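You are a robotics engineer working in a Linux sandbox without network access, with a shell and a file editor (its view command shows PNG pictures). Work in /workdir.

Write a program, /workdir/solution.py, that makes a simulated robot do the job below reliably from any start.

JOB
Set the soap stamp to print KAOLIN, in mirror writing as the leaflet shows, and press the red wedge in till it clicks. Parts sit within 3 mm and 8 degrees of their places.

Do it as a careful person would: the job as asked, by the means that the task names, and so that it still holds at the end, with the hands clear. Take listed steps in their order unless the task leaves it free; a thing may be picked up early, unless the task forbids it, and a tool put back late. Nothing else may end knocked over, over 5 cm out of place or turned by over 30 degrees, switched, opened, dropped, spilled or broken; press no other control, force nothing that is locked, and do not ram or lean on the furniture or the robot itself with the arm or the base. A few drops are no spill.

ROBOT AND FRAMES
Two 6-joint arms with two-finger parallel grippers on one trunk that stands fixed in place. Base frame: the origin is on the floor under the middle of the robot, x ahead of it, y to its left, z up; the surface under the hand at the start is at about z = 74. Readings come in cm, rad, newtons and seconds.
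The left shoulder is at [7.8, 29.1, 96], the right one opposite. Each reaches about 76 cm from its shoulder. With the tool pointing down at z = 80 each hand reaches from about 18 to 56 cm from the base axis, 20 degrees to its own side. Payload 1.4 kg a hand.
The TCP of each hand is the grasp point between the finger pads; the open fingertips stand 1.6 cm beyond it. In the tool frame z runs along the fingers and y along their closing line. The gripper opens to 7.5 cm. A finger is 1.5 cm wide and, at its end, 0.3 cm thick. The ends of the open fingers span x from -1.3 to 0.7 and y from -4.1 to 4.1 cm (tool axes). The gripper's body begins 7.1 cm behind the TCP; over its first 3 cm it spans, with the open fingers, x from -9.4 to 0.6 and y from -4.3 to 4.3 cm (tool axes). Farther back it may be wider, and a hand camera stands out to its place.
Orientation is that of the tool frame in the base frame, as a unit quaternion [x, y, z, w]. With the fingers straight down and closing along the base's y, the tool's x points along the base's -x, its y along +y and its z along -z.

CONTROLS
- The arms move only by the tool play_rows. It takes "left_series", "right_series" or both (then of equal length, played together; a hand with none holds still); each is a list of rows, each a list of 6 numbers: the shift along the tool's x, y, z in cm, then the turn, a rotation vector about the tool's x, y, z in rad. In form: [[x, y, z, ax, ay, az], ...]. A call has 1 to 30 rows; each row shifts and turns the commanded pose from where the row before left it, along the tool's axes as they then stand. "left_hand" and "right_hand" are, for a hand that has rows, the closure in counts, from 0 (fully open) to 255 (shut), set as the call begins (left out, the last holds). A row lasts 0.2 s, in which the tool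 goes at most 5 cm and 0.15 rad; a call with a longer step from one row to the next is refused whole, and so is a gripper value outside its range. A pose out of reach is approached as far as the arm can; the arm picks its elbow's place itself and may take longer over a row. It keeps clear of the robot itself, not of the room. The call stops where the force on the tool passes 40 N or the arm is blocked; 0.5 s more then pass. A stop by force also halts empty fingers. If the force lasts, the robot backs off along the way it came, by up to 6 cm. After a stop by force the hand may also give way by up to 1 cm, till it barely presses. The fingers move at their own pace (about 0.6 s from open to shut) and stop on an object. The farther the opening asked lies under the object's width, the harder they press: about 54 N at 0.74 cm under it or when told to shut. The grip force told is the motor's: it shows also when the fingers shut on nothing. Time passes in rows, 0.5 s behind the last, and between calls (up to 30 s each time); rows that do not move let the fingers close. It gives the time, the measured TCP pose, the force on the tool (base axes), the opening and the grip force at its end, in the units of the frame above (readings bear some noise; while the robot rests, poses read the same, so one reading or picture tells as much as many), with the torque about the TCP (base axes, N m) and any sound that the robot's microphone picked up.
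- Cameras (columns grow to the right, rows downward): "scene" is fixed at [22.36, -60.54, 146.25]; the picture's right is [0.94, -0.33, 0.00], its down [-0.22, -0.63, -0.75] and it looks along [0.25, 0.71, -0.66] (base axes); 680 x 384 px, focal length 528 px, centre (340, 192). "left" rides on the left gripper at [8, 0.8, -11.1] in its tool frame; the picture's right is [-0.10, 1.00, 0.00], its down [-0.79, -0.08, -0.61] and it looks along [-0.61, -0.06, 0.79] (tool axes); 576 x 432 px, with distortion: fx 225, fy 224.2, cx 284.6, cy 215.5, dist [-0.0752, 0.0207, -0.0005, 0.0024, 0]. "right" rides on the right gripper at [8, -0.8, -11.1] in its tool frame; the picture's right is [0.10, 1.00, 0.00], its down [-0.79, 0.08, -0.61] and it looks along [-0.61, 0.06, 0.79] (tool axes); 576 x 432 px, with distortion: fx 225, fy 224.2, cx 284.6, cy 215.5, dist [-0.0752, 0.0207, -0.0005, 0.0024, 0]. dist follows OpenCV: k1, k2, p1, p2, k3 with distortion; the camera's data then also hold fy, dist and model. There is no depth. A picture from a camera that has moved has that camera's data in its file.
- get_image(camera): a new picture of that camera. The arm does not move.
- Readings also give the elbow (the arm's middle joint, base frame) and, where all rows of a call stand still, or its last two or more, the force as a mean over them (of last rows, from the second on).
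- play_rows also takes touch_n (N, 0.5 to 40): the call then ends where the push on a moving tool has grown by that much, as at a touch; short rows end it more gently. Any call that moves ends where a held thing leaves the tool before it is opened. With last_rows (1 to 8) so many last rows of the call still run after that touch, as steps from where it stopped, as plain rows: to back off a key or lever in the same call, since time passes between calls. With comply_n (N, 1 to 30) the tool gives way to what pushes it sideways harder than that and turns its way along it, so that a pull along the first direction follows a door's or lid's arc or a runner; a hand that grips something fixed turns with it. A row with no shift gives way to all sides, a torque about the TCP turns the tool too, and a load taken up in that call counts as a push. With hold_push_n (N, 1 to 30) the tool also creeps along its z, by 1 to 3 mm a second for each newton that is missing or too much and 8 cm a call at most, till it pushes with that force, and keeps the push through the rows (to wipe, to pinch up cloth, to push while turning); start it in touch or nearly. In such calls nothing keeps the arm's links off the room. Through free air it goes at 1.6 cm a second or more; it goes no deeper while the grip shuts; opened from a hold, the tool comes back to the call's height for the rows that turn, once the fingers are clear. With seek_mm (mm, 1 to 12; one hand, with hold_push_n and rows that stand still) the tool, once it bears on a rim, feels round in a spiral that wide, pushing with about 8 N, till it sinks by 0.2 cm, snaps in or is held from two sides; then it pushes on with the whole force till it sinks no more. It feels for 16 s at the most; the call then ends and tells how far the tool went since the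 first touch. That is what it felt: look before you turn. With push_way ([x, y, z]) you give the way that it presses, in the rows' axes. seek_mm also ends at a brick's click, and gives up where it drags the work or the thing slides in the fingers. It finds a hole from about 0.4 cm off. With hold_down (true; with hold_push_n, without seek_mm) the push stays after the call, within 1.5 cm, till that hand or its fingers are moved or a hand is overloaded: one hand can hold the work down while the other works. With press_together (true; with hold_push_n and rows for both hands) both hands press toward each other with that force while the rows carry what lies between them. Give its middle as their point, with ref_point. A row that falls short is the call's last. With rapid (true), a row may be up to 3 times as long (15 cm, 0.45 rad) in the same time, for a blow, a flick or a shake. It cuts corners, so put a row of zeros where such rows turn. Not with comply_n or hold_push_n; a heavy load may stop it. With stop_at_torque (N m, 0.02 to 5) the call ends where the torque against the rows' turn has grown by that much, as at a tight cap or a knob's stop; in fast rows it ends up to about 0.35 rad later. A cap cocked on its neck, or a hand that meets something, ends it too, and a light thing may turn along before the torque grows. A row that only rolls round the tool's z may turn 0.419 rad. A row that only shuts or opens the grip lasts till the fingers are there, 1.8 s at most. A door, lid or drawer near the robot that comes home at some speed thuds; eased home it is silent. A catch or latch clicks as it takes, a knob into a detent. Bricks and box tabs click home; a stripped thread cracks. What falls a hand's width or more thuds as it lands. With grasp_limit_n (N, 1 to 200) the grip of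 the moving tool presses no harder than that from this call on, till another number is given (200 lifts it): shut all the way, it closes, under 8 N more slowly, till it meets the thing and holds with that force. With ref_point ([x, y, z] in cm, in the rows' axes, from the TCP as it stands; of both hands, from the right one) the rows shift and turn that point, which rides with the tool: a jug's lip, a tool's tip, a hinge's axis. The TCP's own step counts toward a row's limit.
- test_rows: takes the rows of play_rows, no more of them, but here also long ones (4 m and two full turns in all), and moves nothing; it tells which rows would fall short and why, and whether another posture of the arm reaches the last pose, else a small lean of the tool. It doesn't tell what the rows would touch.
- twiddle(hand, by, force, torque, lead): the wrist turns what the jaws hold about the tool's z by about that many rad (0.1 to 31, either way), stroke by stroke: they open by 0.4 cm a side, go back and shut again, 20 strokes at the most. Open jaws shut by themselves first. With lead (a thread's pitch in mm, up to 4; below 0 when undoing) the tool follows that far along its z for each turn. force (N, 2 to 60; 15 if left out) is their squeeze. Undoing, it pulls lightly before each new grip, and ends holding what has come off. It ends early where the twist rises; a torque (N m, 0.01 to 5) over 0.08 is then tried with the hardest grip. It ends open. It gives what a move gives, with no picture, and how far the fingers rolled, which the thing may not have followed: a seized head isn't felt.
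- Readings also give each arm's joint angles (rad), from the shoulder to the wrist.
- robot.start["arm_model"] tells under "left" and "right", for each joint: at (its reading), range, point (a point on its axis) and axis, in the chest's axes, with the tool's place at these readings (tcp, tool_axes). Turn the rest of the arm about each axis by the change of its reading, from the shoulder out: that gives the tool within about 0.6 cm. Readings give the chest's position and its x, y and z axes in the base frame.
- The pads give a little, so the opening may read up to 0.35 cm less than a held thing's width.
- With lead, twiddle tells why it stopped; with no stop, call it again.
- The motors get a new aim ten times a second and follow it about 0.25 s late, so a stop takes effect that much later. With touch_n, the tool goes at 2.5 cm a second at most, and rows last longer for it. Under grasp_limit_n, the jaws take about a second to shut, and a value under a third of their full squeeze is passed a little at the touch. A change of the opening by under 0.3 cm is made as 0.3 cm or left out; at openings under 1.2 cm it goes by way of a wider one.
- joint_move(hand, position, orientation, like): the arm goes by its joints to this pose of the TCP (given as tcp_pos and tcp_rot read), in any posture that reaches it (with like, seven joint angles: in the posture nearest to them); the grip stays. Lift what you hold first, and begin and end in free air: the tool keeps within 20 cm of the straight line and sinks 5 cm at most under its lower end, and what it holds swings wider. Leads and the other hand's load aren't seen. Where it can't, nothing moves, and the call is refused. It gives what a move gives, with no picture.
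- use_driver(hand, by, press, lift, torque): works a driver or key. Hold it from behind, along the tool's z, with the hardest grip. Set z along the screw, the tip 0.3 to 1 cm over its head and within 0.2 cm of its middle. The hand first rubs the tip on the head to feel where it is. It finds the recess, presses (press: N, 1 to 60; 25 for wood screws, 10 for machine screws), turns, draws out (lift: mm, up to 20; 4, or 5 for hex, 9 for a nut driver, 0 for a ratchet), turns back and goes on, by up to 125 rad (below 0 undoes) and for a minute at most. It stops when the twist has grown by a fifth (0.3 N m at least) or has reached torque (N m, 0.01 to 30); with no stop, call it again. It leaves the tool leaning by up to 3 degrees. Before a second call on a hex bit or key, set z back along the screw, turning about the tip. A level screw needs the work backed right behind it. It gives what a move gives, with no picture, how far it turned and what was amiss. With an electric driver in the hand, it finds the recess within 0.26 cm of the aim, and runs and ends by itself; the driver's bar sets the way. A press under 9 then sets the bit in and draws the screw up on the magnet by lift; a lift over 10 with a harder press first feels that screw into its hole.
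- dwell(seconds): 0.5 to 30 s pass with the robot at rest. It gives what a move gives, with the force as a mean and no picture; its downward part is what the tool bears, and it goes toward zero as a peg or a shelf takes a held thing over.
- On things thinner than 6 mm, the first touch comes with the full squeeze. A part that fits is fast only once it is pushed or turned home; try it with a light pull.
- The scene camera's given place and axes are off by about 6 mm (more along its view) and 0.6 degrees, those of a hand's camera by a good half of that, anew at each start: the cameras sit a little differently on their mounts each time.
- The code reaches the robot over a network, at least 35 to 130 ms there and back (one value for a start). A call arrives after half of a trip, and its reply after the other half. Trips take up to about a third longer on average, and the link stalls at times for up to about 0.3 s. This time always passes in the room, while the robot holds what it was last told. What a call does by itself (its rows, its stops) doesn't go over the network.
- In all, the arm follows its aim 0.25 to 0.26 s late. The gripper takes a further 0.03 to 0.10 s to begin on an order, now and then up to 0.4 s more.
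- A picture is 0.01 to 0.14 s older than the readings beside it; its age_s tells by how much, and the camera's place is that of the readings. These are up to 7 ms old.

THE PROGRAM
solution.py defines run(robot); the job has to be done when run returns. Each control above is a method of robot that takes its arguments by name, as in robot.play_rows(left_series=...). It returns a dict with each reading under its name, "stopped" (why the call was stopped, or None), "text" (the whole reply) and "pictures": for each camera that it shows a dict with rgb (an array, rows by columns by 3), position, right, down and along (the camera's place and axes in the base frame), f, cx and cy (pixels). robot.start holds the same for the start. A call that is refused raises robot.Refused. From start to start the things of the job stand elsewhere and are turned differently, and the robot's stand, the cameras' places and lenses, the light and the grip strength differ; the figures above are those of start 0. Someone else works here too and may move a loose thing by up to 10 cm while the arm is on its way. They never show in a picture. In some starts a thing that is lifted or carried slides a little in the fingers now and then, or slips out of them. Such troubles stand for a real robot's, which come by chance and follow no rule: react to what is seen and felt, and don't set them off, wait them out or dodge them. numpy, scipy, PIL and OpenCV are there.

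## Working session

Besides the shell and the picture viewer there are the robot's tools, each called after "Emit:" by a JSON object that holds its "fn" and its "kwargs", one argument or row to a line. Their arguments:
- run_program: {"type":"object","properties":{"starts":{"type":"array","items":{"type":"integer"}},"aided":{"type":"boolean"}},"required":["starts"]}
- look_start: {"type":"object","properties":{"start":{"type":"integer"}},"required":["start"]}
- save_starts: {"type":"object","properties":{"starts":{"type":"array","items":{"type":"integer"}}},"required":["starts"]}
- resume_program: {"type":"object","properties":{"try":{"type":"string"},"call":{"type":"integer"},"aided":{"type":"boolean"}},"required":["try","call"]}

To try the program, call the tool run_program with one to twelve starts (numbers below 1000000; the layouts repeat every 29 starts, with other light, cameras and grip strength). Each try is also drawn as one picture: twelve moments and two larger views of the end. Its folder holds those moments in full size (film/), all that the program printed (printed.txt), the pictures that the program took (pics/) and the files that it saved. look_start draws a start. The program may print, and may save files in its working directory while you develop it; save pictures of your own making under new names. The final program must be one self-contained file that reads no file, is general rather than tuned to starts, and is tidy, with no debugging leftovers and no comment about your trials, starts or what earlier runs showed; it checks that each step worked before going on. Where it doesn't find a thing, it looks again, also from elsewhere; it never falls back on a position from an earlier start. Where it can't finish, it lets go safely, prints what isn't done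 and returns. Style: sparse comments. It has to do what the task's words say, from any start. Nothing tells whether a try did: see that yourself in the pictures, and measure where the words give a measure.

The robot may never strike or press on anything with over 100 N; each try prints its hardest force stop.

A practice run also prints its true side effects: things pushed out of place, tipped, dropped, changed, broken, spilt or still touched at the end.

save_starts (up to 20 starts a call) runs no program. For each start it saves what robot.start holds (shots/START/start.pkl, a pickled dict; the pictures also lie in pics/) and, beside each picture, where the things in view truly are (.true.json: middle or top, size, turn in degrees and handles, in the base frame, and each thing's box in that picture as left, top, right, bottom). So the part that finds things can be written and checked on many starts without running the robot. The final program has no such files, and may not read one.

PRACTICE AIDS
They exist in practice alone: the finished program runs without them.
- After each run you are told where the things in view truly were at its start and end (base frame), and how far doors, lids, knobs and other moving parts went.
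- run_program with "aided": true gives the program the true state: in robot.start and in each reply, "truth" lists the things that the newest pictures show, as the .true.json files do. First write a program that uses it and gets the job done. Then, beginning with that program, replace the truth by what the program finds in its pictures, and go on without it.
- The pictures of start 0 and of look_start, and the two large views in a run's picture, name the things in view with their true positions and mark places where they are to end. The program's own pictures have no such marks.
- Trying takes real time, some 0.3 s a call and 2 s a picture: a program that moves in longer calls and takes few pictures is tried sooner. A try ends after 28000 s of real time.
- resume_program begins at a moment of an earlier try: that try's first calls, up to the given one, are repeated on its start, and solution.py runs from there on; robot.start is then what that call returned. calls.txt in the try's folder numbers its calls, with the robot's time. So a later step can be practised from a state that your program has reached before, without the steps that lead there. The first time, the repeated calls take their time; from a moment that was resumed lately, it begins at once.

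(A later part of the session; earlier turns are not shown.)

```bash
cd /workdir && cat src/p1_geom.py src/p2_vision.py
```

```text
"""Sets the soap stamp to print KAOLIN and locks it with the red wedge.

Lengths are in cm, angles in rad, and a pose is a 4x4 matrix. The holder's x runs along its
channel toward the red end; a part's x is its width, y the letter's up, z its height.
"""
import re
from dataclasses import dataclass
from functools import lru_cache, partial
from itertools import product

import cv2
import numpy as np
from scipy import ndimage
from scipy.spatial.transform import Rotation

inv = np.linalg.inv
norm = np.linalg.norm
deg = np.radians
UP = np.array([0.0, 0.0, 1.0])
HANDS = ("left", "right")
SIDE = {"left": 1, "right": -1}


# ---------------------------------------------------------------- poses

def turn(vector):
    return cv2.Rodrigues(np.asarray(vector, float))[0]


def turn_of(R):
    return Rotation.from_matrix(R[:3, :3]).as_rotvec()


def pose(position=(0, 0, 0), R=None):
    T = np.eye(4)
    T[:3, 3] = position
    if R is not None:
        T[:3, :3] = R
    return T


def step(x):
    return pose(x[:3], turn(x[3:6]))


def step_between(A, B):
    D = inv(A) @ B
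    return np.r_[D[:3, 3], turn_of(D)]


def spin(angle):
    return pose(R=turn([0, 0, angle]))


def raised(T, height):
    return pose(height * UP) @ T


def apply(T, points):
    return np.asarray(points, float) @ T[:3, :3].T + T[:3, 3]


def heading(T):
    return np.arctan2(T[1, 0], T[0, 0])


def wrap(angle, period=2 * np.pi):
    return (angle + period / 2) % period - period / 2


def jacobian(function, x, h=1e-4):
    y = function(x)
    return np.stack([(function(x + h * e) - y) / h for e in np.eye(len(x))], -1)


def facing(yaw, tilt):
    """Tool axes: fingers down, the camera behind, tipped forward by tilt and turned by yaw."""
    return turn([0, 0, yaw]) @ turn([0, np.pi - tilt, 0])


# ---------------------------------------------------------------- arms

UPPER_ARM, FOREARM, CRANK = 26.4, np.hypot(24.5, 6.0), np.arctan2(6.0, 24.5)
SHOULDER_OUT, WRIST_LINK = 2.0, 7.405
TCP_IN_WRIST = np.array([4.4, 0.0, 16.62])
JOINT_LOW = np.array([-2.5, -1.53, 0.36, -1.53, -1.53, -2.05])
JOINT_HIGH = np.array([2.5, 2.05, 3.05, 1.53, 1.53, 2.05])


def forward(base, q):
    """Joints: base, shoulder, elbow, wrist pitch, wrist yaw, wrist roll."""
    fore = q[1] + q[2] - CRANK
    wrist = np.array([SHOULDER_OUT + UPPER_ARM * np.sin(q[1]) + FOREARM * np.sin(fore), 0,
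                      UPPER_ARM * np.cos(q[1]) + FOREARM * np.cos(fore)])
    R = turn([0, q[1] + q[2] + q[3], 0])
    wrist += WRIST_LINK * R[:, 2]
    R = R @ turn([q[4], 0, 0]) @ turn([0, 0, q[5]])
    return pose(base, turn([0, 0, q[0]])) @ pose(wrist + R @ TCP_IN_WRIST, R)


def inverse(base, T):
    """Joints for one pose or a stack of them; an arm too short comes out overstretched."""
    R = T[..., :3, :3]
    w = T[..., :3, 3] - R @ TCP_IN_WRIST - base
    swing = np.arctan2(w[..., 1], w[..., 0])
    c, s = np.cos(swing)[..., None], np.sin(swing)[..., None]
    out, across = c * R[..., 0, :] + s * R[..., 1, :], c * R[..., 1, :] - s * R[..., 0, :]
    pitch = np.arctan2(out[..., 2], R[..., 2, 2]) % (2 * np.pi)
    r = np.hypot(w[..., 0], w[..., 1]) - WRIST_LINK * np.sin(pitch) - SHOULDER_OUT
    z = w[..., 2] - WRIST_LINK * np.cos(pitch)
    bend = np.arccos(np.clip((r * r + z * z - UPPER_ARM ** 2 - FOREARM ** 2)
                             / (2 * UPPER_ARM * FOREARM), -1, 1))
    lean = np.arctan2(r, z) - np.arctan2(FOREARM * np.sin(bend), UPPER_ARM + FOREARM * np.cos(bend))
    return np.stack([swing, lean, bend + CRANK, pitch - lean - bend - CRANK,
                     -np.arcsin(np.clip(across[..., 2], -1, 1)),
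                     np.arctan2(across[..., 0], across[..., 1])], -1)


def joint_room(q):
    """How far the joints are from their ends; 1 leaves just enough for corrections."""
    return (np.minimum(q - JOINT_LOW, JOINT_HIGH - q) / [0.1, 0.1, 0.24, 0.07, 0.1, 0.1]).min()


# ---------------------------------------------------------------- parts

WEDGE, HOLDER, TABLE, HAND = "wedge", "holder", "table", "hand"
LETTERS = tuple(reversed("KAOLIN"))
ORDER = (*LETTERS, WEDGE)
SYMMETRIC = ("N", "I", "O", WEDGE)
STROKES = {
    "N": [[(-1, 1), (-1, -1), (1, 1), (1, -1)]],
    "I": [[(0, 1), (0, -1)]],
    "L": [[(1, 1), (1, -1), (-1, -1)]],
    "O": [[(np.cos(a), np.sin(a)) for a in np.linspace(0, 2 * np.pi, 17)]],
    "A": [[(-1, -1), (0, 1), (1, -1)], [(-.7, -.43), (.7, -.43)]],
    "K": [[(1, 1), (1, -1)], [(-1, 1), (1, -.25)], [(.22, .2), (-1, -1)]],
    "E": [[(-1, 1), (1, 1), (1, -1), (-1, -1)], [(1, 0), (-.6, 0)]],
    "T": [[(-1, 1), (1, 1)], [(0, 1), (0, -1)]],
}
GLYPH_HALF, STROKE_RADIUS = np.array([0.43, 0.68]), 0.122
RELIEF = 0.28
SIZE = {name: np.array([1.0 if name == "I" else 1.4, 2.0, 2.4]) for name in STROKES}
SIZE[WEDGE] = np.array([1.4, 2.0, 2.1])
WEDGE_FOOT = np.array([0.3, 0.03, 0.8])

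BASE_HALF = np.array([6.3, 2.6])
FRAME_HALF, FRAME_FOOT, RIM = np.array([5.5, 1.82]), 2.6, 3.6
MOUTH_HALF, FLOOR = np.array([4.84, 1.15]), 2.7
CHANNEL_HALF = 4.7
STRIPE, PATCH = (4.95, 5.41, 1.58), (3.42, 4.58, 0.88)


def slot(name):
    """The part's pose in the holder when the row is closed up."""
    before = sum(SIZE[other][0] for other in ORDER[:ORDER.index(name)])
    return pose((before + SIZE[name][0] / 2 - CHANNEL_HALF, 0, FLOOR + SIZE[name][2] / 2))


def box_corners(half, low, high):
    return np.array([(x * half[0], y * half[1], z) for z in (low, high)
                     for x, y in ((-1, -1), (1, -1), (1, 1), (-1, 1))])


def shoulder(name):
    """Height of the top of the part's flat sides over its middle."""
    return SIZE[name][2] / 2 - (0 if name == WEDGE else RELIEF)


@lru_cache(None)
def solid(name):
    """Corners about the part's middle, and its faces, anticlockwise from outside, top first."""
    half = SIZE[name] / 2
    if name == WEDGE:
        corners = np.r_[box_corners(half[:2] - WEDGE_FOOT[:2], -half[2], 0)[:4],
                        box_corners(half, WEDGE_FOOT[2] - half[2], half[2])]
    else:
        corners = box_corners(half, -half[2], shoulder(name))
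    top = len(corners) - 4
    sides = [(k + i, k + (i + 1) % 4, k + 4 + (i + 1) % 4, k + 4 + i)
             for k in range(0, top, 4) for i in range(4)]
    return corners, np.array([range(top, top + 4), (3, 2, 1, 0)] + sides)


def outline(name):
    if name == HOLDER:
        return np.r_[box_corners(BASE_HALF, 0, FRAME_FOOT), box_corners(FRAME_HALF, FRAME_FOOT, RIM)]
    return box_corners(SIZE[name] / 2, -SIZE[name][2] / 2, SIZE[name][2] / 2)


def glyph_distance(name, x, y):
    best = np.inf
    for line in STROKES[name]:
        points = np.array(line) * GLYPH_HALF
            d = b - a
            t = np.clip(((x - a[0]) * d[0] + (y - a[1]) * d[1]) / (d @ d), 0, 1)
            best = np.minimum(best, np.hypot(x - a[0] - t * d[0], y - a[1] - t * d[1]))
    return best - STROKE_RADIUS


# ---------------------------------------------------------------- hand

TIP, FINGER_FRONT, PAD, FULL_OPENING = 1.6, 0.57, 0.05, 7.5
# Cuts through a finger: height over its tip, x of its back edge, thickness.
FINGER_CUTS = ((0, -0.68, 0.27), (1.5, -2.2, 0.5), (3.0, -3.9, 0.9), (6.5, -9.0, 3.0))


def finger_pieces(opening, side):
    cuts = [[(x, side * (opening / 2 + PAD + y), TIP - h) for y in (0, thick) for x in (FINGER_FRONT, back)]
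            for h, back, thick in FINGER_CUTS]
    return [np.array(a + b) for a, b in zip(cuts, cuts[1:])]


# ---------------------------------------------------------------- pictures

class View:
    """A hand camera's picture, its colours divided by the table's."""

    def __init__(self, picture):
        self.focal = np.array([picture["f"], picture.get("fy", picture["f"])])
        self.centre = np.array([picture["cx"], picture["cy"]])
        self.dist = np.array(picture.get("dist", np.zeros(5)), float)
        self.read_pose = pose(picture["position"],
                              np.array([picture["right"], picture["down"], picture["along"]]).T)
        rgb = picture["rgb"].astype(np.float32) + 2
        self.shape = rgb.shape[:2]
        r, g, b = rgb[:self.shape[0] // 2:3, ::3].reshape(-1, 3).T
        woody = (r > g) & (r < 1.4 * g) & (b < 0.92 * g) & (b > 0.55 * g) & (g > 45)
        if woody.sum() < 50:
            woody[:] = True
        tint = np.array([np.median((r / g)[woody]), 1, np.median((b / g)[woody])])
        self.image = rgb / (tint * np.median(g[woody])).astype(np.float32)
        r, g, b = self.image.transpose(2, 0, 1)
        self.yellow = g - b
        self.brassy = (g - b) / (g + 0.05)
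        self.ruddy = (r - g) / (r + 0.05)
        self.hidden = np.zeros(self.shape, np.uint8)

    def project(self, points):
        depth = np.maximum(points[..., 2], 0.05)
        x, y = np.clip(points[..., 0] / depth, -3, 3), np.clip(points[..., 1] / depth, -3, 3)
        k1, k2, p1, p2, k3 = self.dist
        r = x * x + y * y
        s = 1 + r * (k1 + r * (k2 + r * k3))
        return np.stack([x * s + 2 * p1 * x * y + p2 * (r + 2 * x * x),
                         y * s + p1 * (r + 2 * y * y) + 2 * p2 * x * y], -1) * self.focal + self.centre

    def ray(self, pixel):
        K = np.array([[self.focal[0], 0, self.centre[0]], [0, self.focal[1], self.centre[1]], [0, 0, 1]])
        return np.r_[cv2.undistortPoints(np.array([[pixel]], float), K, self.dist).ravel(), 1]

    def sample(self, pixels, image=None, outside=0.0):
        pixels = pixels.astype(np.float32)
        return cv2.remap(self.image if image is None else image, pixels[..., 0], pixels[..., 1],
                         cv2.INTER_LINEAR, borderValue=(outside,) * 4)

    def plane(self, M, xs, ys):
        """The pixels of a grid in the xy plane of M."""
        x, y = np.meshgrid(xs, ys)
        return self.project(apply(M, np.stack([x, y, 0 * x], -1)))

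    def steep(self, M, xs, ys, least):
        """Which points of that grid the camera looks down on by more than this angle."""
        x, y = np.meshgrid(xs, ys)
        camera = inv(M)[:3, 3]
        return np.arctan2(camera[2], np.hypot(x - camera[0], y - camera[1])) > least

    def cover(self, mask, points, grow=0):
        hull = cv2.convexHull(np.round(np.clip(self.project(points), -2000, 2000)).astype(np.int32))
        cv2.fillConvexPoly(mask, hull, 1)
        if grow:
            cv2.polylines(mask, [hull], True, 1, 2 * grow)
        return mask

    def free(self, pixels, mask=None):
        u, v = np.round(pixels[..., 0]).astype(int), np.round(pixels[..., 1]).astype(int)
        inside = (u > 2) & (v > 2) & (u < self.shape[1] - 3) & (v < self.shape[0] - 3)
        mask = self.hidden if mask is None else mask
        return inside & (mask[v * inside, u * inside] == 0)


@dataclass
class Fit:
    pose: np.ndarray
    cost: float
    information: np.ndarray = None
    offset: np.ndarray = None
    total: float = 0.0


def solve_step(J, r, prior, moved):
    information, gradient = J.T @ J, J.T @ r
    return np.linalg.solve(information + prior, gradient - prior @ moved), information, gradient


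def settle_fit(M, cost, information, gradient, total=0.0):
    information = information + 1e-2 * np.eye(6)
    return Fit(M, cost, information, np.linalg.solve(information, gradient), total)


# ---------------------------------------------------------------- edges in a picture

def line_marks(a, b, inward, spacing):
    """Rows of (point, direction, inward) along a straight edge."""
    a, b = np.array(a, float), np.array(b, float)
    count = max(1, round(norm(b - a) / spacing))
    return [(a + (b - a) * (k + 0.5) / count, (b - a) / norm(b - a), inward) for k in range(count)]


def edge_offsets(view, coarse, fine, pixels, normals, reach):
    """Where along each normal the picture rises, and by how much."""
    def profiles(image, s):
        grid, along = pixels[:, None] + s[..., None] * normals[:, None], (normals[:, ::-1] * (1, -1))[:, None]
        return sum(view.sample(grid + k * along, image) for k in (-1, 0, 1)) / 3

    s = np.arange(-reach, reach + 0.1, 0.5)[None]
    rise = profiles(coarse, s + 1) - profiles(coarse, s - 1)
    k = (rise * np.exp(-0.5 * (s / reach) ** 2)).argmax(1)
    offsets = s[0, k]
    for _ in range(3):
        window = profiles(fine, offsets[:, None] + np.arange(-2, 2.1, 0.5))
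        share = np.clip((window - window[:, :1]) / np.maximum(window[:, -1:] - window[:, :1], 1e-3), 0, 1)
        offsets = offsets + 2.25 - 0.5 * share.sum(1)
    return offsets, rise[np.arange(len(k)), k]


def fit_edges(view, M, marks_for, coarse, fine, prior, reaches, mask):
    """Fits edges that rise inward; the cost is the share of the visible ones that are missing."""
    start = M
    for reach in reaches:
        points, directions, inward = marks_for(inv(M)[:3, 3]).transpose(1, 0, 2)
        pixels = view.project(apply(M, points))
        normals = (view.project(apply(M, points + 0.01 * directions)) - pixels)[:, ::-1] * (1, -1)
        normals *= np.sign(((view.project(apply(M, points + 0.01 * inward)) - pixels) * normals).sum(1))[:, None]
        normals /= norm(normals, axis=1, keepdims=True) + 1e-9
        shown = np.all([view.free(pixels + k * normals, mask) for k in (-2, 0, 2)], 0)
        if shown.sum() < 12:
            return Fit(M, 1.0, total=shown.sum())
        points, pixels, normals = points[shown], pixels[shown], normals[shown]
        offsets, rise = edge_offsets(view, coarse, fine, pixels, normals, reach)
        J = jacobian(lambda x: (view.project(apply(M @ step(x), points)) * normals).sum(1), np.zeros(6))
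        x = np.zeros(6)
        for spread in (reach, reach / 2, reach / 4):
            weight = (rise > 0.12) / (1 + ((offsets - J @ x) / spread) ** 2) / (0.3 * reach)
            x, information, gradient = solve_step(J * weight[:, None], offsets * weight, prior,
                                                  step_between(start, M))
        cost = 1 - np.mean((rise > 0.12) & (abs(offsets - J @ x) < 0.8))
        M, gradient = M @ step(x), gradient - information @ x
    return settle_fit(M, cost, information, gradient, shown.sum())


def holder_marks(camera):
    marks = []
    for axis, sign in product((0, 1), (-1, 1)):
        out, across = np.eye(3)[axis] * sign, np.eye(3)[1 - axis] * (FRAME_HALF[1 - axis] - 0.15)
        wall_shown = camera @ out > FRAME_HALF[axis]
        if axis == 1 or sign < 0 or camera @ out > FRAME_HALF[axis] + 3:
            middle = out * FRAME_HALF[axis] + UP * (FRAME_FOOT if wall_shown else RIM)
            marks += line_marks(middle - across, middle + across, UP if wall_shown else -out, 0.25)
    marks += line_marks((STRIPE[0], -1.4, RIM), (STRIPE[0], 1.4, RIM), (-1, 0, 0), 0.35)
    return np.array(marks)


def fit_holder(view, M, prior, mask, reaches=(8, 4, 2, 2)):
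    return fit_edges(view, M, holder_marks, np.minimum(view.brassy, 0.45), view.yellow, prior, reaches, mask)


def finger_marks(opening):
    marks = []
    for side in (-1, 1):
        tip, middle = finger_pieces(opening, side)[:2]
        marks += line_marks(tip[0], tip[2], (0, 0, -1), 0.3) * 3
< truncated lines 373-432 >
...ace": (0.23, 0.24, 0.27), "letter": (1.18, 1.28, 1.37), "flank": (0.56, 0.59, 0.58),
         "ochre": (0.7, 0.56, 0.26), "red": (0.69, 0.255, 0.28)}
COLOUR_AXES = np.array([[0.35, 0.35, 0.35], [0.9, -0.9, 0], [0.35, 0.35, -0.7]], np.float32).T


@lru_cache(None)
def glyph_texture(name):
    x, y = np.meshgrid(np.arange(-25, 26) * TEXEL, np.arange(-35, 36) * TEXEL)
    return np.clip(0.5 - glyph_distance(name, x, y) / (1.5 * TEXEL), 0, 1).astype(np.float32)


class Patch:
    """Compares the picture round one block with a drawing of that block."""

    def __init__(self, view, name, M, margin, mask, setting=TABLE):
        self.view, self.setting = view, setting
        pixels = view.project(apply(M, outline(name)))
        self.low = np.maximum(np.floor(pixels.min(0)).astype(int) - margin, 0)
        high = np.minimum(np.ceil(pixels.max(0)).astype(int) + margin + 1, view.shape[::-1])
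        self.window = np.s_[self.low[1]:high[1], self.low[0]:high[0]]
        self.image = view.image[self.window]
        self.open = (mask[self.window] == 0).astype(np.float32)
        self.size = self.image.shape[1::-1]
        self.u, self.v = (np.arange(n, dtype=np.float32) for n in self.size)

    def polygon(self, corners):
        edge = np.roll(corners, -1, 0) - corners
        edge /= norm(edge, axis=1, keepdims=True) + 1e-6
        e, c = edge[:, :, None, None], corners[:, :, None, None]
        depth = (self.u - c[:, 0]) * e[:, 1] - (self.v[:, None] - c[:, 1]) * e[:, 0]
        inside = np.clip(depth + 0.5, 0, 1)
        return np.maximum(inside[0] + inside[2] - 1, 0) * np.maximum(inside[1] + inside[3] - 1, 0)

    def glyph(self, name, M, z):
        corners = box_corners((25 * TEXEL, 35 * TEXEL), z, z)[:4]
        pixels = (self.view.project(apply(M, corners)) - self.low) * 3 + 1
        H = cv2.getPerspectiveTransform(np.float32([(0, 0), (50, 0), (50, 70), (0, 70)]), np.float32(pixels))
        return cv2.warpPerspective(glyph_texture(name), H, (3 * self.size[0], 3 * self.size[1]))

    def layers(self, name, M):
        """How much of each pixel every face covers, then the letter's top and its flanks."""
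        corners, faces = solid(name)
        points = apply(M, corners)
        pixels = (self.view.project(points) - self.low).astype(np.float32)
        a, b, c = (points[faces[:, i]] for i in range(3))
        shown = (np.cross(b - a, c - b) * a).sum(1) < 0
        out = np.zeros((*self.size[::-1], len(faces) + 2), np.float32)
        for k in np.flatnonzero(shown):
            out[..., k] = self.polygon(pixels[faces[k]])
        if name != WEDGE and shown[0]:
            top, middle, foot = (self.glyph(name, M, SIZE[name][2] / 2 - RELIEF * k) for k in (0, 0.5, 1))
            whole = cv2.resize(np.maximum(np.maximum(top, middle), foot), self.size, interpolation=cv2.INTER_AREA)
            out *= (1 - whole)[..., None]
            out[..., -2] = cv2.resize(top, self.size, interpolation=cv2.INTER_AREA)
            out[..., -1] = whole - out[..., -2]
        return cv2.GaussianBlur(out, (5, 5), BLUR)

    def explain(self, name, layers, weight):
        """The backdrop and the colours that fit these layers best."""
        body = layers.sum(2)
        around = (body < 0.02).astype(np.float32) + 1e-6
        near, far = (cv2.GaussianBlur(np.dstack([self.image * around[..., None], around]), (0, 0), s)
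                     for s in (1.5, 5))
        mix = near + 0.02 * far
        backdrop = mix[..., :3] / mix[..., 3:]
        n = layers.shape[2]
        tints = ["red"] * n if name == WEDGE else ["face"] + ["ochre"] * (n - 3) + ["letter", "flank"]
        usual = np.array([TINTS[t] for t in tints], np.float32)
        A = layers.reshape(-1, n) * weight.reshape(-1, 1)
        b = (self.image - backdrop * (1 - body)[..., None]).reshape(-1, 3) * weight.reshape(-1, 1)
        guess = A @ usual
        usual = usual * np.clip((guess * b).sum() / ((guess * guess).sum() + 1e-6), 0.2, 2)
        hold = 1.0 + 0.004 * body.sum()
        colours = np.linalg.solve(A.T @ A + hold * np.eye(n), A.T @ b + hold * usual).astype(np.float32)
        return backdrop, colours, usual

    @staticmethod
    def paint(layers, backdrop, colours):
        return layers @ colours + backdrop * (1 - layers.sum(2, keepdims=True))

    def fit(self, name, M, prior, rounds=7):
        start, weight = M, self.open
        pixel = norm(M[:3, 3]) / self.view.focal[0]
        nudges = np.array([0.2, 0.2, 0.2, 0.15, 0.15, 0.15]) * pixel
        for k in range(rounds):
            layers = self.layers(name, M)
            backdrop, colours, usual = self.explain(name, layers, weight)
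            drawn = self.paint(layers, backdrop, colours)
            level = float(usual[0, 0] / TINTS["red" if name == WEDGE else "face"][0])
            error = (self.image - drawn) @ COLOUR_AXES / level
            square = (error ** 2).sum(2)
            weight = self.open / np.sqrt(1 + square / (0.3 if k < 2 else 0.12) ** 2)
            J = np.stack([(self.paint(self.layers(name, M @ step(h * e)), backdrop, colours) - drawn)
                          @ COLOUR_AXES / (h * level) for h, e in zip(nudges, np.eye(6))], -1)
            scale = weight[..., None] / 0.15
            x, information, gradient = solve_step((J * scale[..., None]).reshape(-1, 6).astype(float),
                                                  (error * scale).ravel(), prior, step_between(start, M))
            size = max(norm(x[:3]), norm(x[3:])) / pixel
            if k == rounds - 1 or (size < 0.1 and k > 1):
                break
            M = M @ step(x * min(1, 3 / size))
        total = (self.open * np.log1p(square / 0.1 ** 2)).sum()
        cost = self.misfit(name, M, layers, self.paint(layers, backdrop, usual), square) if level > 0.25 else 1.0
        return settle_fit(M, cost, information, gradient, total)

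    def misfit(self, name, M, layers, expected, square):
        """Under 0.15 where the drawing is right, over 0.2 where it is wrong or mostly hidden."""
        body = layers.sum(2)
        corners = self.view.project(apply(M, outline(name))).astype(np.float32)
        if (body * self.open).sum() < 0.5 * cv2.contourArea(cv2.convexHull(corners)) + 10:
            return 1.0
        seen = cv2.dilate(body, np.ones((3, 3))) * self.open
        error = np.sqrt(np.average(np.minimum(square, 0.3), weights=seen))
        if name == WEDGE:
            red = (self.view.ruddy[self.window] > 0.35) & (self.view.brassy[self.window] < 0.25)
            ring = cv2.dilate(body, np.ones((9, 9))) * (1 - cv2.dilate(body, np.ones((3, 3)))) * self.open
            unlike = 1 - np.average(red, weights=seen * body ** 4)
            unlike += (self.setting == TABLE) * (red * ring).sum() / (ring.sum() + 1)
        else:
            face = layers[..., [0, -2, -1]].sum(2)
            side = (body - face) ** 8 * self.open
            unlike = (side * (self.view.brassy[self.window] < 0.2)).sum() / (side.sum() + 5)
            if self.setting != HAND and (face * self.open).sum() > 0.1 * body.sum():
                (a, b), (_, c) = np.cov(self.image[..., 2].ravel(), expected[..., 2].ravel(),
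                                        aweights=(face ** 4 * self.open).ravel()) + 1e-6
                unlike += 1 - b / np.sqrt(a * c) * min(1, abs(b) / c / 0.6)
        return float(np.hypot(error * (0.7 if self.setting == HAND else 1), 0.6 * unlike))


LETTER_GRID, LETTER_TURNS = 0.1, deg(np.arange(0, 360, 6))


@lru_cache(None)
def letter_templates():
    axis = np.arange(-11, 12) * LETTER_GRID
    gx, gy = np.meshgrid(axis, axis)
    keys, shapes, masks = [], [], []
    for name, angle in product(STROKES, LETTER_TURNS):
        if name in SYMMETRIC and angle >= np.pi:
            continue
        x, y = gx * np.cos(angle) + gy * np.sin(angle), gy * np.cos(angle) - gx * np.sin(angle)
        mask = ((abs(x) < SIZE[name][0] / 2 - 0.05) & (abs(y) < 0.93)).ravel().astype(float)
        shape = np.clip(0.5 - glyph_distance(name, x, y) / 0.24, 0, 1).ravel()
        shape = (shape - shape @ mask / mask.sum()) * mask
        keys.append((name, angle))
        shapes.append(shape / norm(shape))
        masks.append(mask)
    return keys, np.array(shapes, np.float32), np.array(masks, np.float32)


def letter_guesses(view, M, reach=9, most=6, names=STROKES):
    """Likely (name, pose) of a letter block standing near M, a level frame at a block's middle."""
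    keys, shapes, masks = letter_templates()
    axis = np.arange(-11 - reach, 12 + reach) * LETTER_GRID
    top = view.sample(view.plane(M @ pose((0, 0, 1.17)), axis, axis), outside=1.0)[..., 2]
    windows = np.lib.stride_tricks.sliding_window_view(np.ascontiguousarray(top), (23, 23)).reshape(-1, 529)
    count = masks.sum(1)
    spread = np.maximum(windows ** 2 @ masks.T - (windows @ masks.T) ** 2 / count, 0)
    score = windows @ shapes.T / np.sqrt(spread + 0.01 * count)
    best, guesses = score.max(0), []
    for k in np.argsort(-best) if best.max() > 0.55 else []:
        name, angle = keys[k]
        if best[k] < best.max() - 0.3 or len(guesses) == most:
            break
        period = np.pi if name in SYMMETRIC else 2 * np.pi
        if name in names and all(name != n or abs(wrap(angle - a, period)) > 0.8 for n, a, _ in guesses):
            row, column = divmod(score[:, k].argmax(), 2 * reach + 1)
            shift = ((column - reach) * LETTER_GRID, (row - reach) * LETTER_GRID, 0)
            guesses.append((name, angle, M @ pose(shift) @ spin(angle)))
    return [(name, guess) for name, _, guess in guesses]


def letter_in_row(view, name, M):
    """Where the letter's top shows best in the channel near M, and how well from 0 to 1."""
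    grid, half = 0.05, round(SIZE[name][0] * 10) - 1
    xs, ys = np.arange(-half - 9, half + 25) * grid, np.arange(-24, 25) * grid
    top = M @ pose((0, 0, SIZE[name][2] / 2 - 0.05))
    image = view.sample(view.plane(top, xs, ys))[..., 2]
    x, y = np.meshgrid(np.arange(-half, half + 1) * grid, np.arange(-18, 19) * grid)
    shape = np.clip(0.5 - glyph_distance(name, x, y) / 0.24, 0, 1).astype(np.float32)
    _, score, _, (column, row) = cv2.minMaxLoc(cv2.matchTemplate(image, shape, cv2.TM_CCOEFF_NORMED))
    return M @ pose((xs[column + half], ys[row + 18], 0)), score


def block_spots(view, M, half, mask):
    """Level frames, at the height of M, on the small things that stand out from the table."""
    grid = 0.25
    xs, ys = (np.arange(-h - 3, h + 3.1, grid) for h in half)
    pixels = view.plane(M, xs, ys)
    blue = np.ascontiguousarray(view.image[..., 2])
    table = cv2.morphologyEx(cv2.blur(blue, (7, 7)), cv2.MORPH_CLOSE, np.ones((61, 61)))
    dark = np.clip((0.72 - blue / np.minimum(table, 1.1)) / 0.2, 0, 1)
    shown = (view.free(pixels, mask) & view.steep(M, xs, ys, deg(32))).astype(np.float32)
    dark = view.sample(pixels, dark) * shown
    radius = np.hypot(*np.mgrid[-13:14, -13:14]) * grid
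    kernels = [k.astype(np.float32) / k.sum() for k in (radius < 1.1, (radius > 2.3) & (radius < 3.2))]
    middle, ring = (cv2.filter2D(dark, -1, k) / (cv2.filter2D(shown, -1, k) + 0.02) for k in kernels)
    score = cv2.GaussianBlur(middle - ring, (0, 0), 1.5) * (cv2.filter2D(shown, -1, kernels[0]) > 0.9)
    rows, columns = np.nonzero((score > 0.3) & (score == cv2.dilate(score, np.ones((11, 11)))))
    return [M @ pose((xs[c], ys[r], 0)) for r, c in zip(rows, columns)]


def coloured(view, M):
    """Whether there is more than a shadow at M."""
    axis = np.linspace(-1, 1, 11)
    pixels = view.plane(M, axis, axis)
    return np.mean((abs(view.sample(pixels, view.brassy) - 0.06) > 0.18) | (view.sample(pixels, view.ruddy) > 0.3)) > 0.3


def wedge_guesses(view, M, reach=1.6):
    axis = np.arange(-reach, reach, 0.1)
    pixels = view.plane(M, axis, axis)
    rows, columns = np.nonzero((view.sample(pixels, view.ruddy) > 0.4) & (view.sample(pixels, view.brassy) < 0.25))
    if len(rows) < 120:
        return []
    middle = M @ pose((axis[columns].mean(), axis[rows].mean(), 0))
    return [(WEDGE, middle @ spin(angle)) for angle in deg(np.arange(0, 180, 30))]


class Silhouette:
    """The pixels round M that have the colour of the part's plain faces."""

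    def __init__(self, view, name, M, mask):
        self.view, self.name = view, name
        radius = int(3.2 * view.focal[0] / M[2, 3])
        self.low = np.round(view.project(M[:3, 3])).astype(int) - radius
        grid = np.stack(np.meshgrid(*(low + np.arange(2 * radius + 1) for low in self.low)), -1)
        brassy, ruddy = view.sample(grid, view.brassy), view.sample(grid, view.ruddy)
        coloured = (ruddy > 0.3) & (brassy < 0.25) if name == WEDGE else (brassy > 0.24) & (ruddy < 0.4)
        self.open = view.free(grid, mask).astype(np.float32)
        self.shape = coloured * self.open

    def match(self, M):
        """M moved across the view to where it fits best, and the overlap there from 0 to 1."""
        corners, faces = solid(self.name)
        points = apply(M, corners)
        pixels = self.view.project(points)
        low = np.floor(pixels.min(0))
        drawn = np.zeros((np.ceil(pixels.max(0)) - low + 1).astype(int)[::-1] * 2, np.uint8)
        for a, b, c, d in faces[int(self.name != WEDGE):]:
            if np.cross(points[b] - points[a], points[c] - points[b]) @ points[a] < 0:
                cv2.fillConvexPoly(drawn, np.round((pixels[[a, b, c, d]] - low + 0.25) * 32).astype(np.int32), 1, shift=4)
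        drawn = cv2.resize(drawn.astype(np.float32), None, fx=0.5, fy=0.5, interpolation=cv2.INTER_AREA)
        if np.any(np.greater(drawn.shape, self.shape.shape)):
            return M, 0.0
        both, shown = (cv2.matchTemplate(image, drawn, cv2.TM_CCORR) for image in (self.shape, self.open))
        _, overlap, _, place = cv2.minMaxLoc(both / (shown + self.shape.sum() - both + 1))
        ray = self.view.ray(self.view.project(M[:3, 3]) + self.low + place - low)
        return pose(ray * M[2, 3], M[:3, :3]), overlap


def identify(view, M, prior, mask, hints=()):
    """The part that stands at M as (name, fit), or None where that isn't clear."""
    guesses = wedge_guesses(view, M @ pose((0, 0, -0.15))) or letter_guesses(view, M)
    if not guesses or view.free(view.project(apply(guesses[0][1], outline(WEDGE))), mask).sum() < 7:
        return None
    patch = Patch(view, *guesses[0], 7, mask)
    tried = []
    for name, guess in [*hints, *guesses]:
        tried.append((name, patch.fit(name, guess, prior, 5)))
        if len(tried) == 2 + len(hints) and name != WEDGE and min(fit.cost for _, fit in tried) > 0.4:
            return None
    tried.sort(key=lambda t: t[1].total)
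    name, fit = tried[0]
    period = np.pi if name in SYMMETRIC else 2 * np.pi
    rivals = [f.total for n, f in tried if n != name or abs(wrap(heading(inv(fit.pose) @ f.pose), period)) > 0.4]
    if fit.cost > 0.2 or min(rivals, default=np.inf) < 1.06 * fit.total:
        return None
    return name, patch.fit(name, fit.pose, prior)
```

```bash
cd /workdir && sed -n 155,225p src/p2_vision.py
```

```text
def finger_marks(opening):
    marks = []
    for side in (-1, 1):
        tip, middle = finger_pieces(opening, side)[:2]
        marks += line_marks(tip[0], tip[2], (0, 0, -1), 0.3) * 3
        marks += line_marks(tip[1], tip[5], (1, 0, 0), 0.25)
        for piece in (tip, middle):
            marks += line_marks(piece[2], piece[6], (0, -side, 0), 0.25)
    return np.array(marks)


def fit_fingers(view, M, opening):
    """The tool's pose in the camera, from the outline of the open fingers."""
    dark = -cv2.cvtColor(view.image, cv2.COLOR_RGB2GRAY)
    marks = finger_marks(opening)
    prior = np.diag(np.repeat([0.5, 0.003], 3) ** -2.0)
    return fit_edges(view, M, lambda camera: marks, -np.sqrt(-dark), dark, prior, (10, 6, 3, 2, 2),
                     np.zeros_like(view.hidden))


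def stripe_shown(view, M):
    pixels = view.plane(M @ pose((0, 0, RIM)), [np.mean(STRIPE[:2])], np.linspace(-1.2, 1.2, 7))
    red = (view.sample(pixels, view.ruddy) > 0.33) & (view.sample(pixels, view.brassy) < 0.25)
    return np.mean(red & view.free(pixels)) > 0.5


HOLDER_GRID = 0.4


@lru_cache(None)
def holder_templates():
    axis = np.arange(-18, 19) * HOLDER_GRID
    gx, gy = np.meshgrid(axis, axis)
    templates = []
    for angle in deg(np.arange(0, 360, 6)):
        x, y = gx * np.cos(angle) + gy * np.sin(angle), gy * np.cos(angle) - gx * np.sin(angle)
        beyond = np.maximum(abs(x) - FRAME_HALF[0], abs(y) - FRAME_HALF[1])
        brass = np.clip(-beyond / HOLDER_GRID + 0.5, 0, 1) - ((beyond > 0.4) & (beyond < 1.4))
        red = (x > PATCH[0]) & (beyond < 0)
        templates.append((angle, (brass * (1 - red)).astype(np.float32), red.astype(np.float32)))
    return templates


def holder_guess(view, M, half):
    """The likeliest pose of the holder on the table within half of M, and how well it matches."""
    xs, ys = (np.arange(-h - 7.2, h + 7.3, HOLDER_GRID) for h in half)
    pixels = view.plane(M @ pose((0, 0, RIM - 0.3)), xs, ys)
    shown = view.free(pixels) & view.steep(M, xs, ys, deg(30))
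    red = (np.clip(view.sample(pixels, view.ruddy) / 0.2 - 1.5, 0, 1) * shown
           * (view.sample(pixels, view.brassy) < 0.2)).astype(np.float32)
    brass = (np.clip(view.sample(pixels, view.brassy) / 0.15 - 1.2, 0, 1) * shown).astype(np.float32)
    best = (-1, M)
    for angle, brass_shape, red_shape in holder_templates():
        score = (cv2.matchTemplate(brass, brass_shape, cv2.TM_CCORR)
                 + 2 * np.minimum(cv2.matchTemplate(red, red_shape, cv2.TM_CCORR), 20)) / 240
        _, top, _, (column, row) = cv2.minMaxLoc(score)
        if top > best[0]:
            best = (top, M @ pose((xs[column + 18], ys[row + 18], 0)) @ spin(angle))
    return best[1], best[0]


# ---------------------------------------------------------------- blocks in a picture

TEXEL, BLUR = 0.03, 0.57
TINTS = {"face": (0.23, 0.24, 0.27), "letter": (1.18, 1.28, 1.37), "flank": (0.56, 0.59, 0.58),
         "ochre": (0.7, 0.56, 0.26), "red": (0.69, 0.255, 0.28)}
COLOUR_AXES = np.array([[0.35, 0.35, 0.35], [0.9, -0.9, 0], [0.35, 0.35, -0.7]], np.float32).T
```

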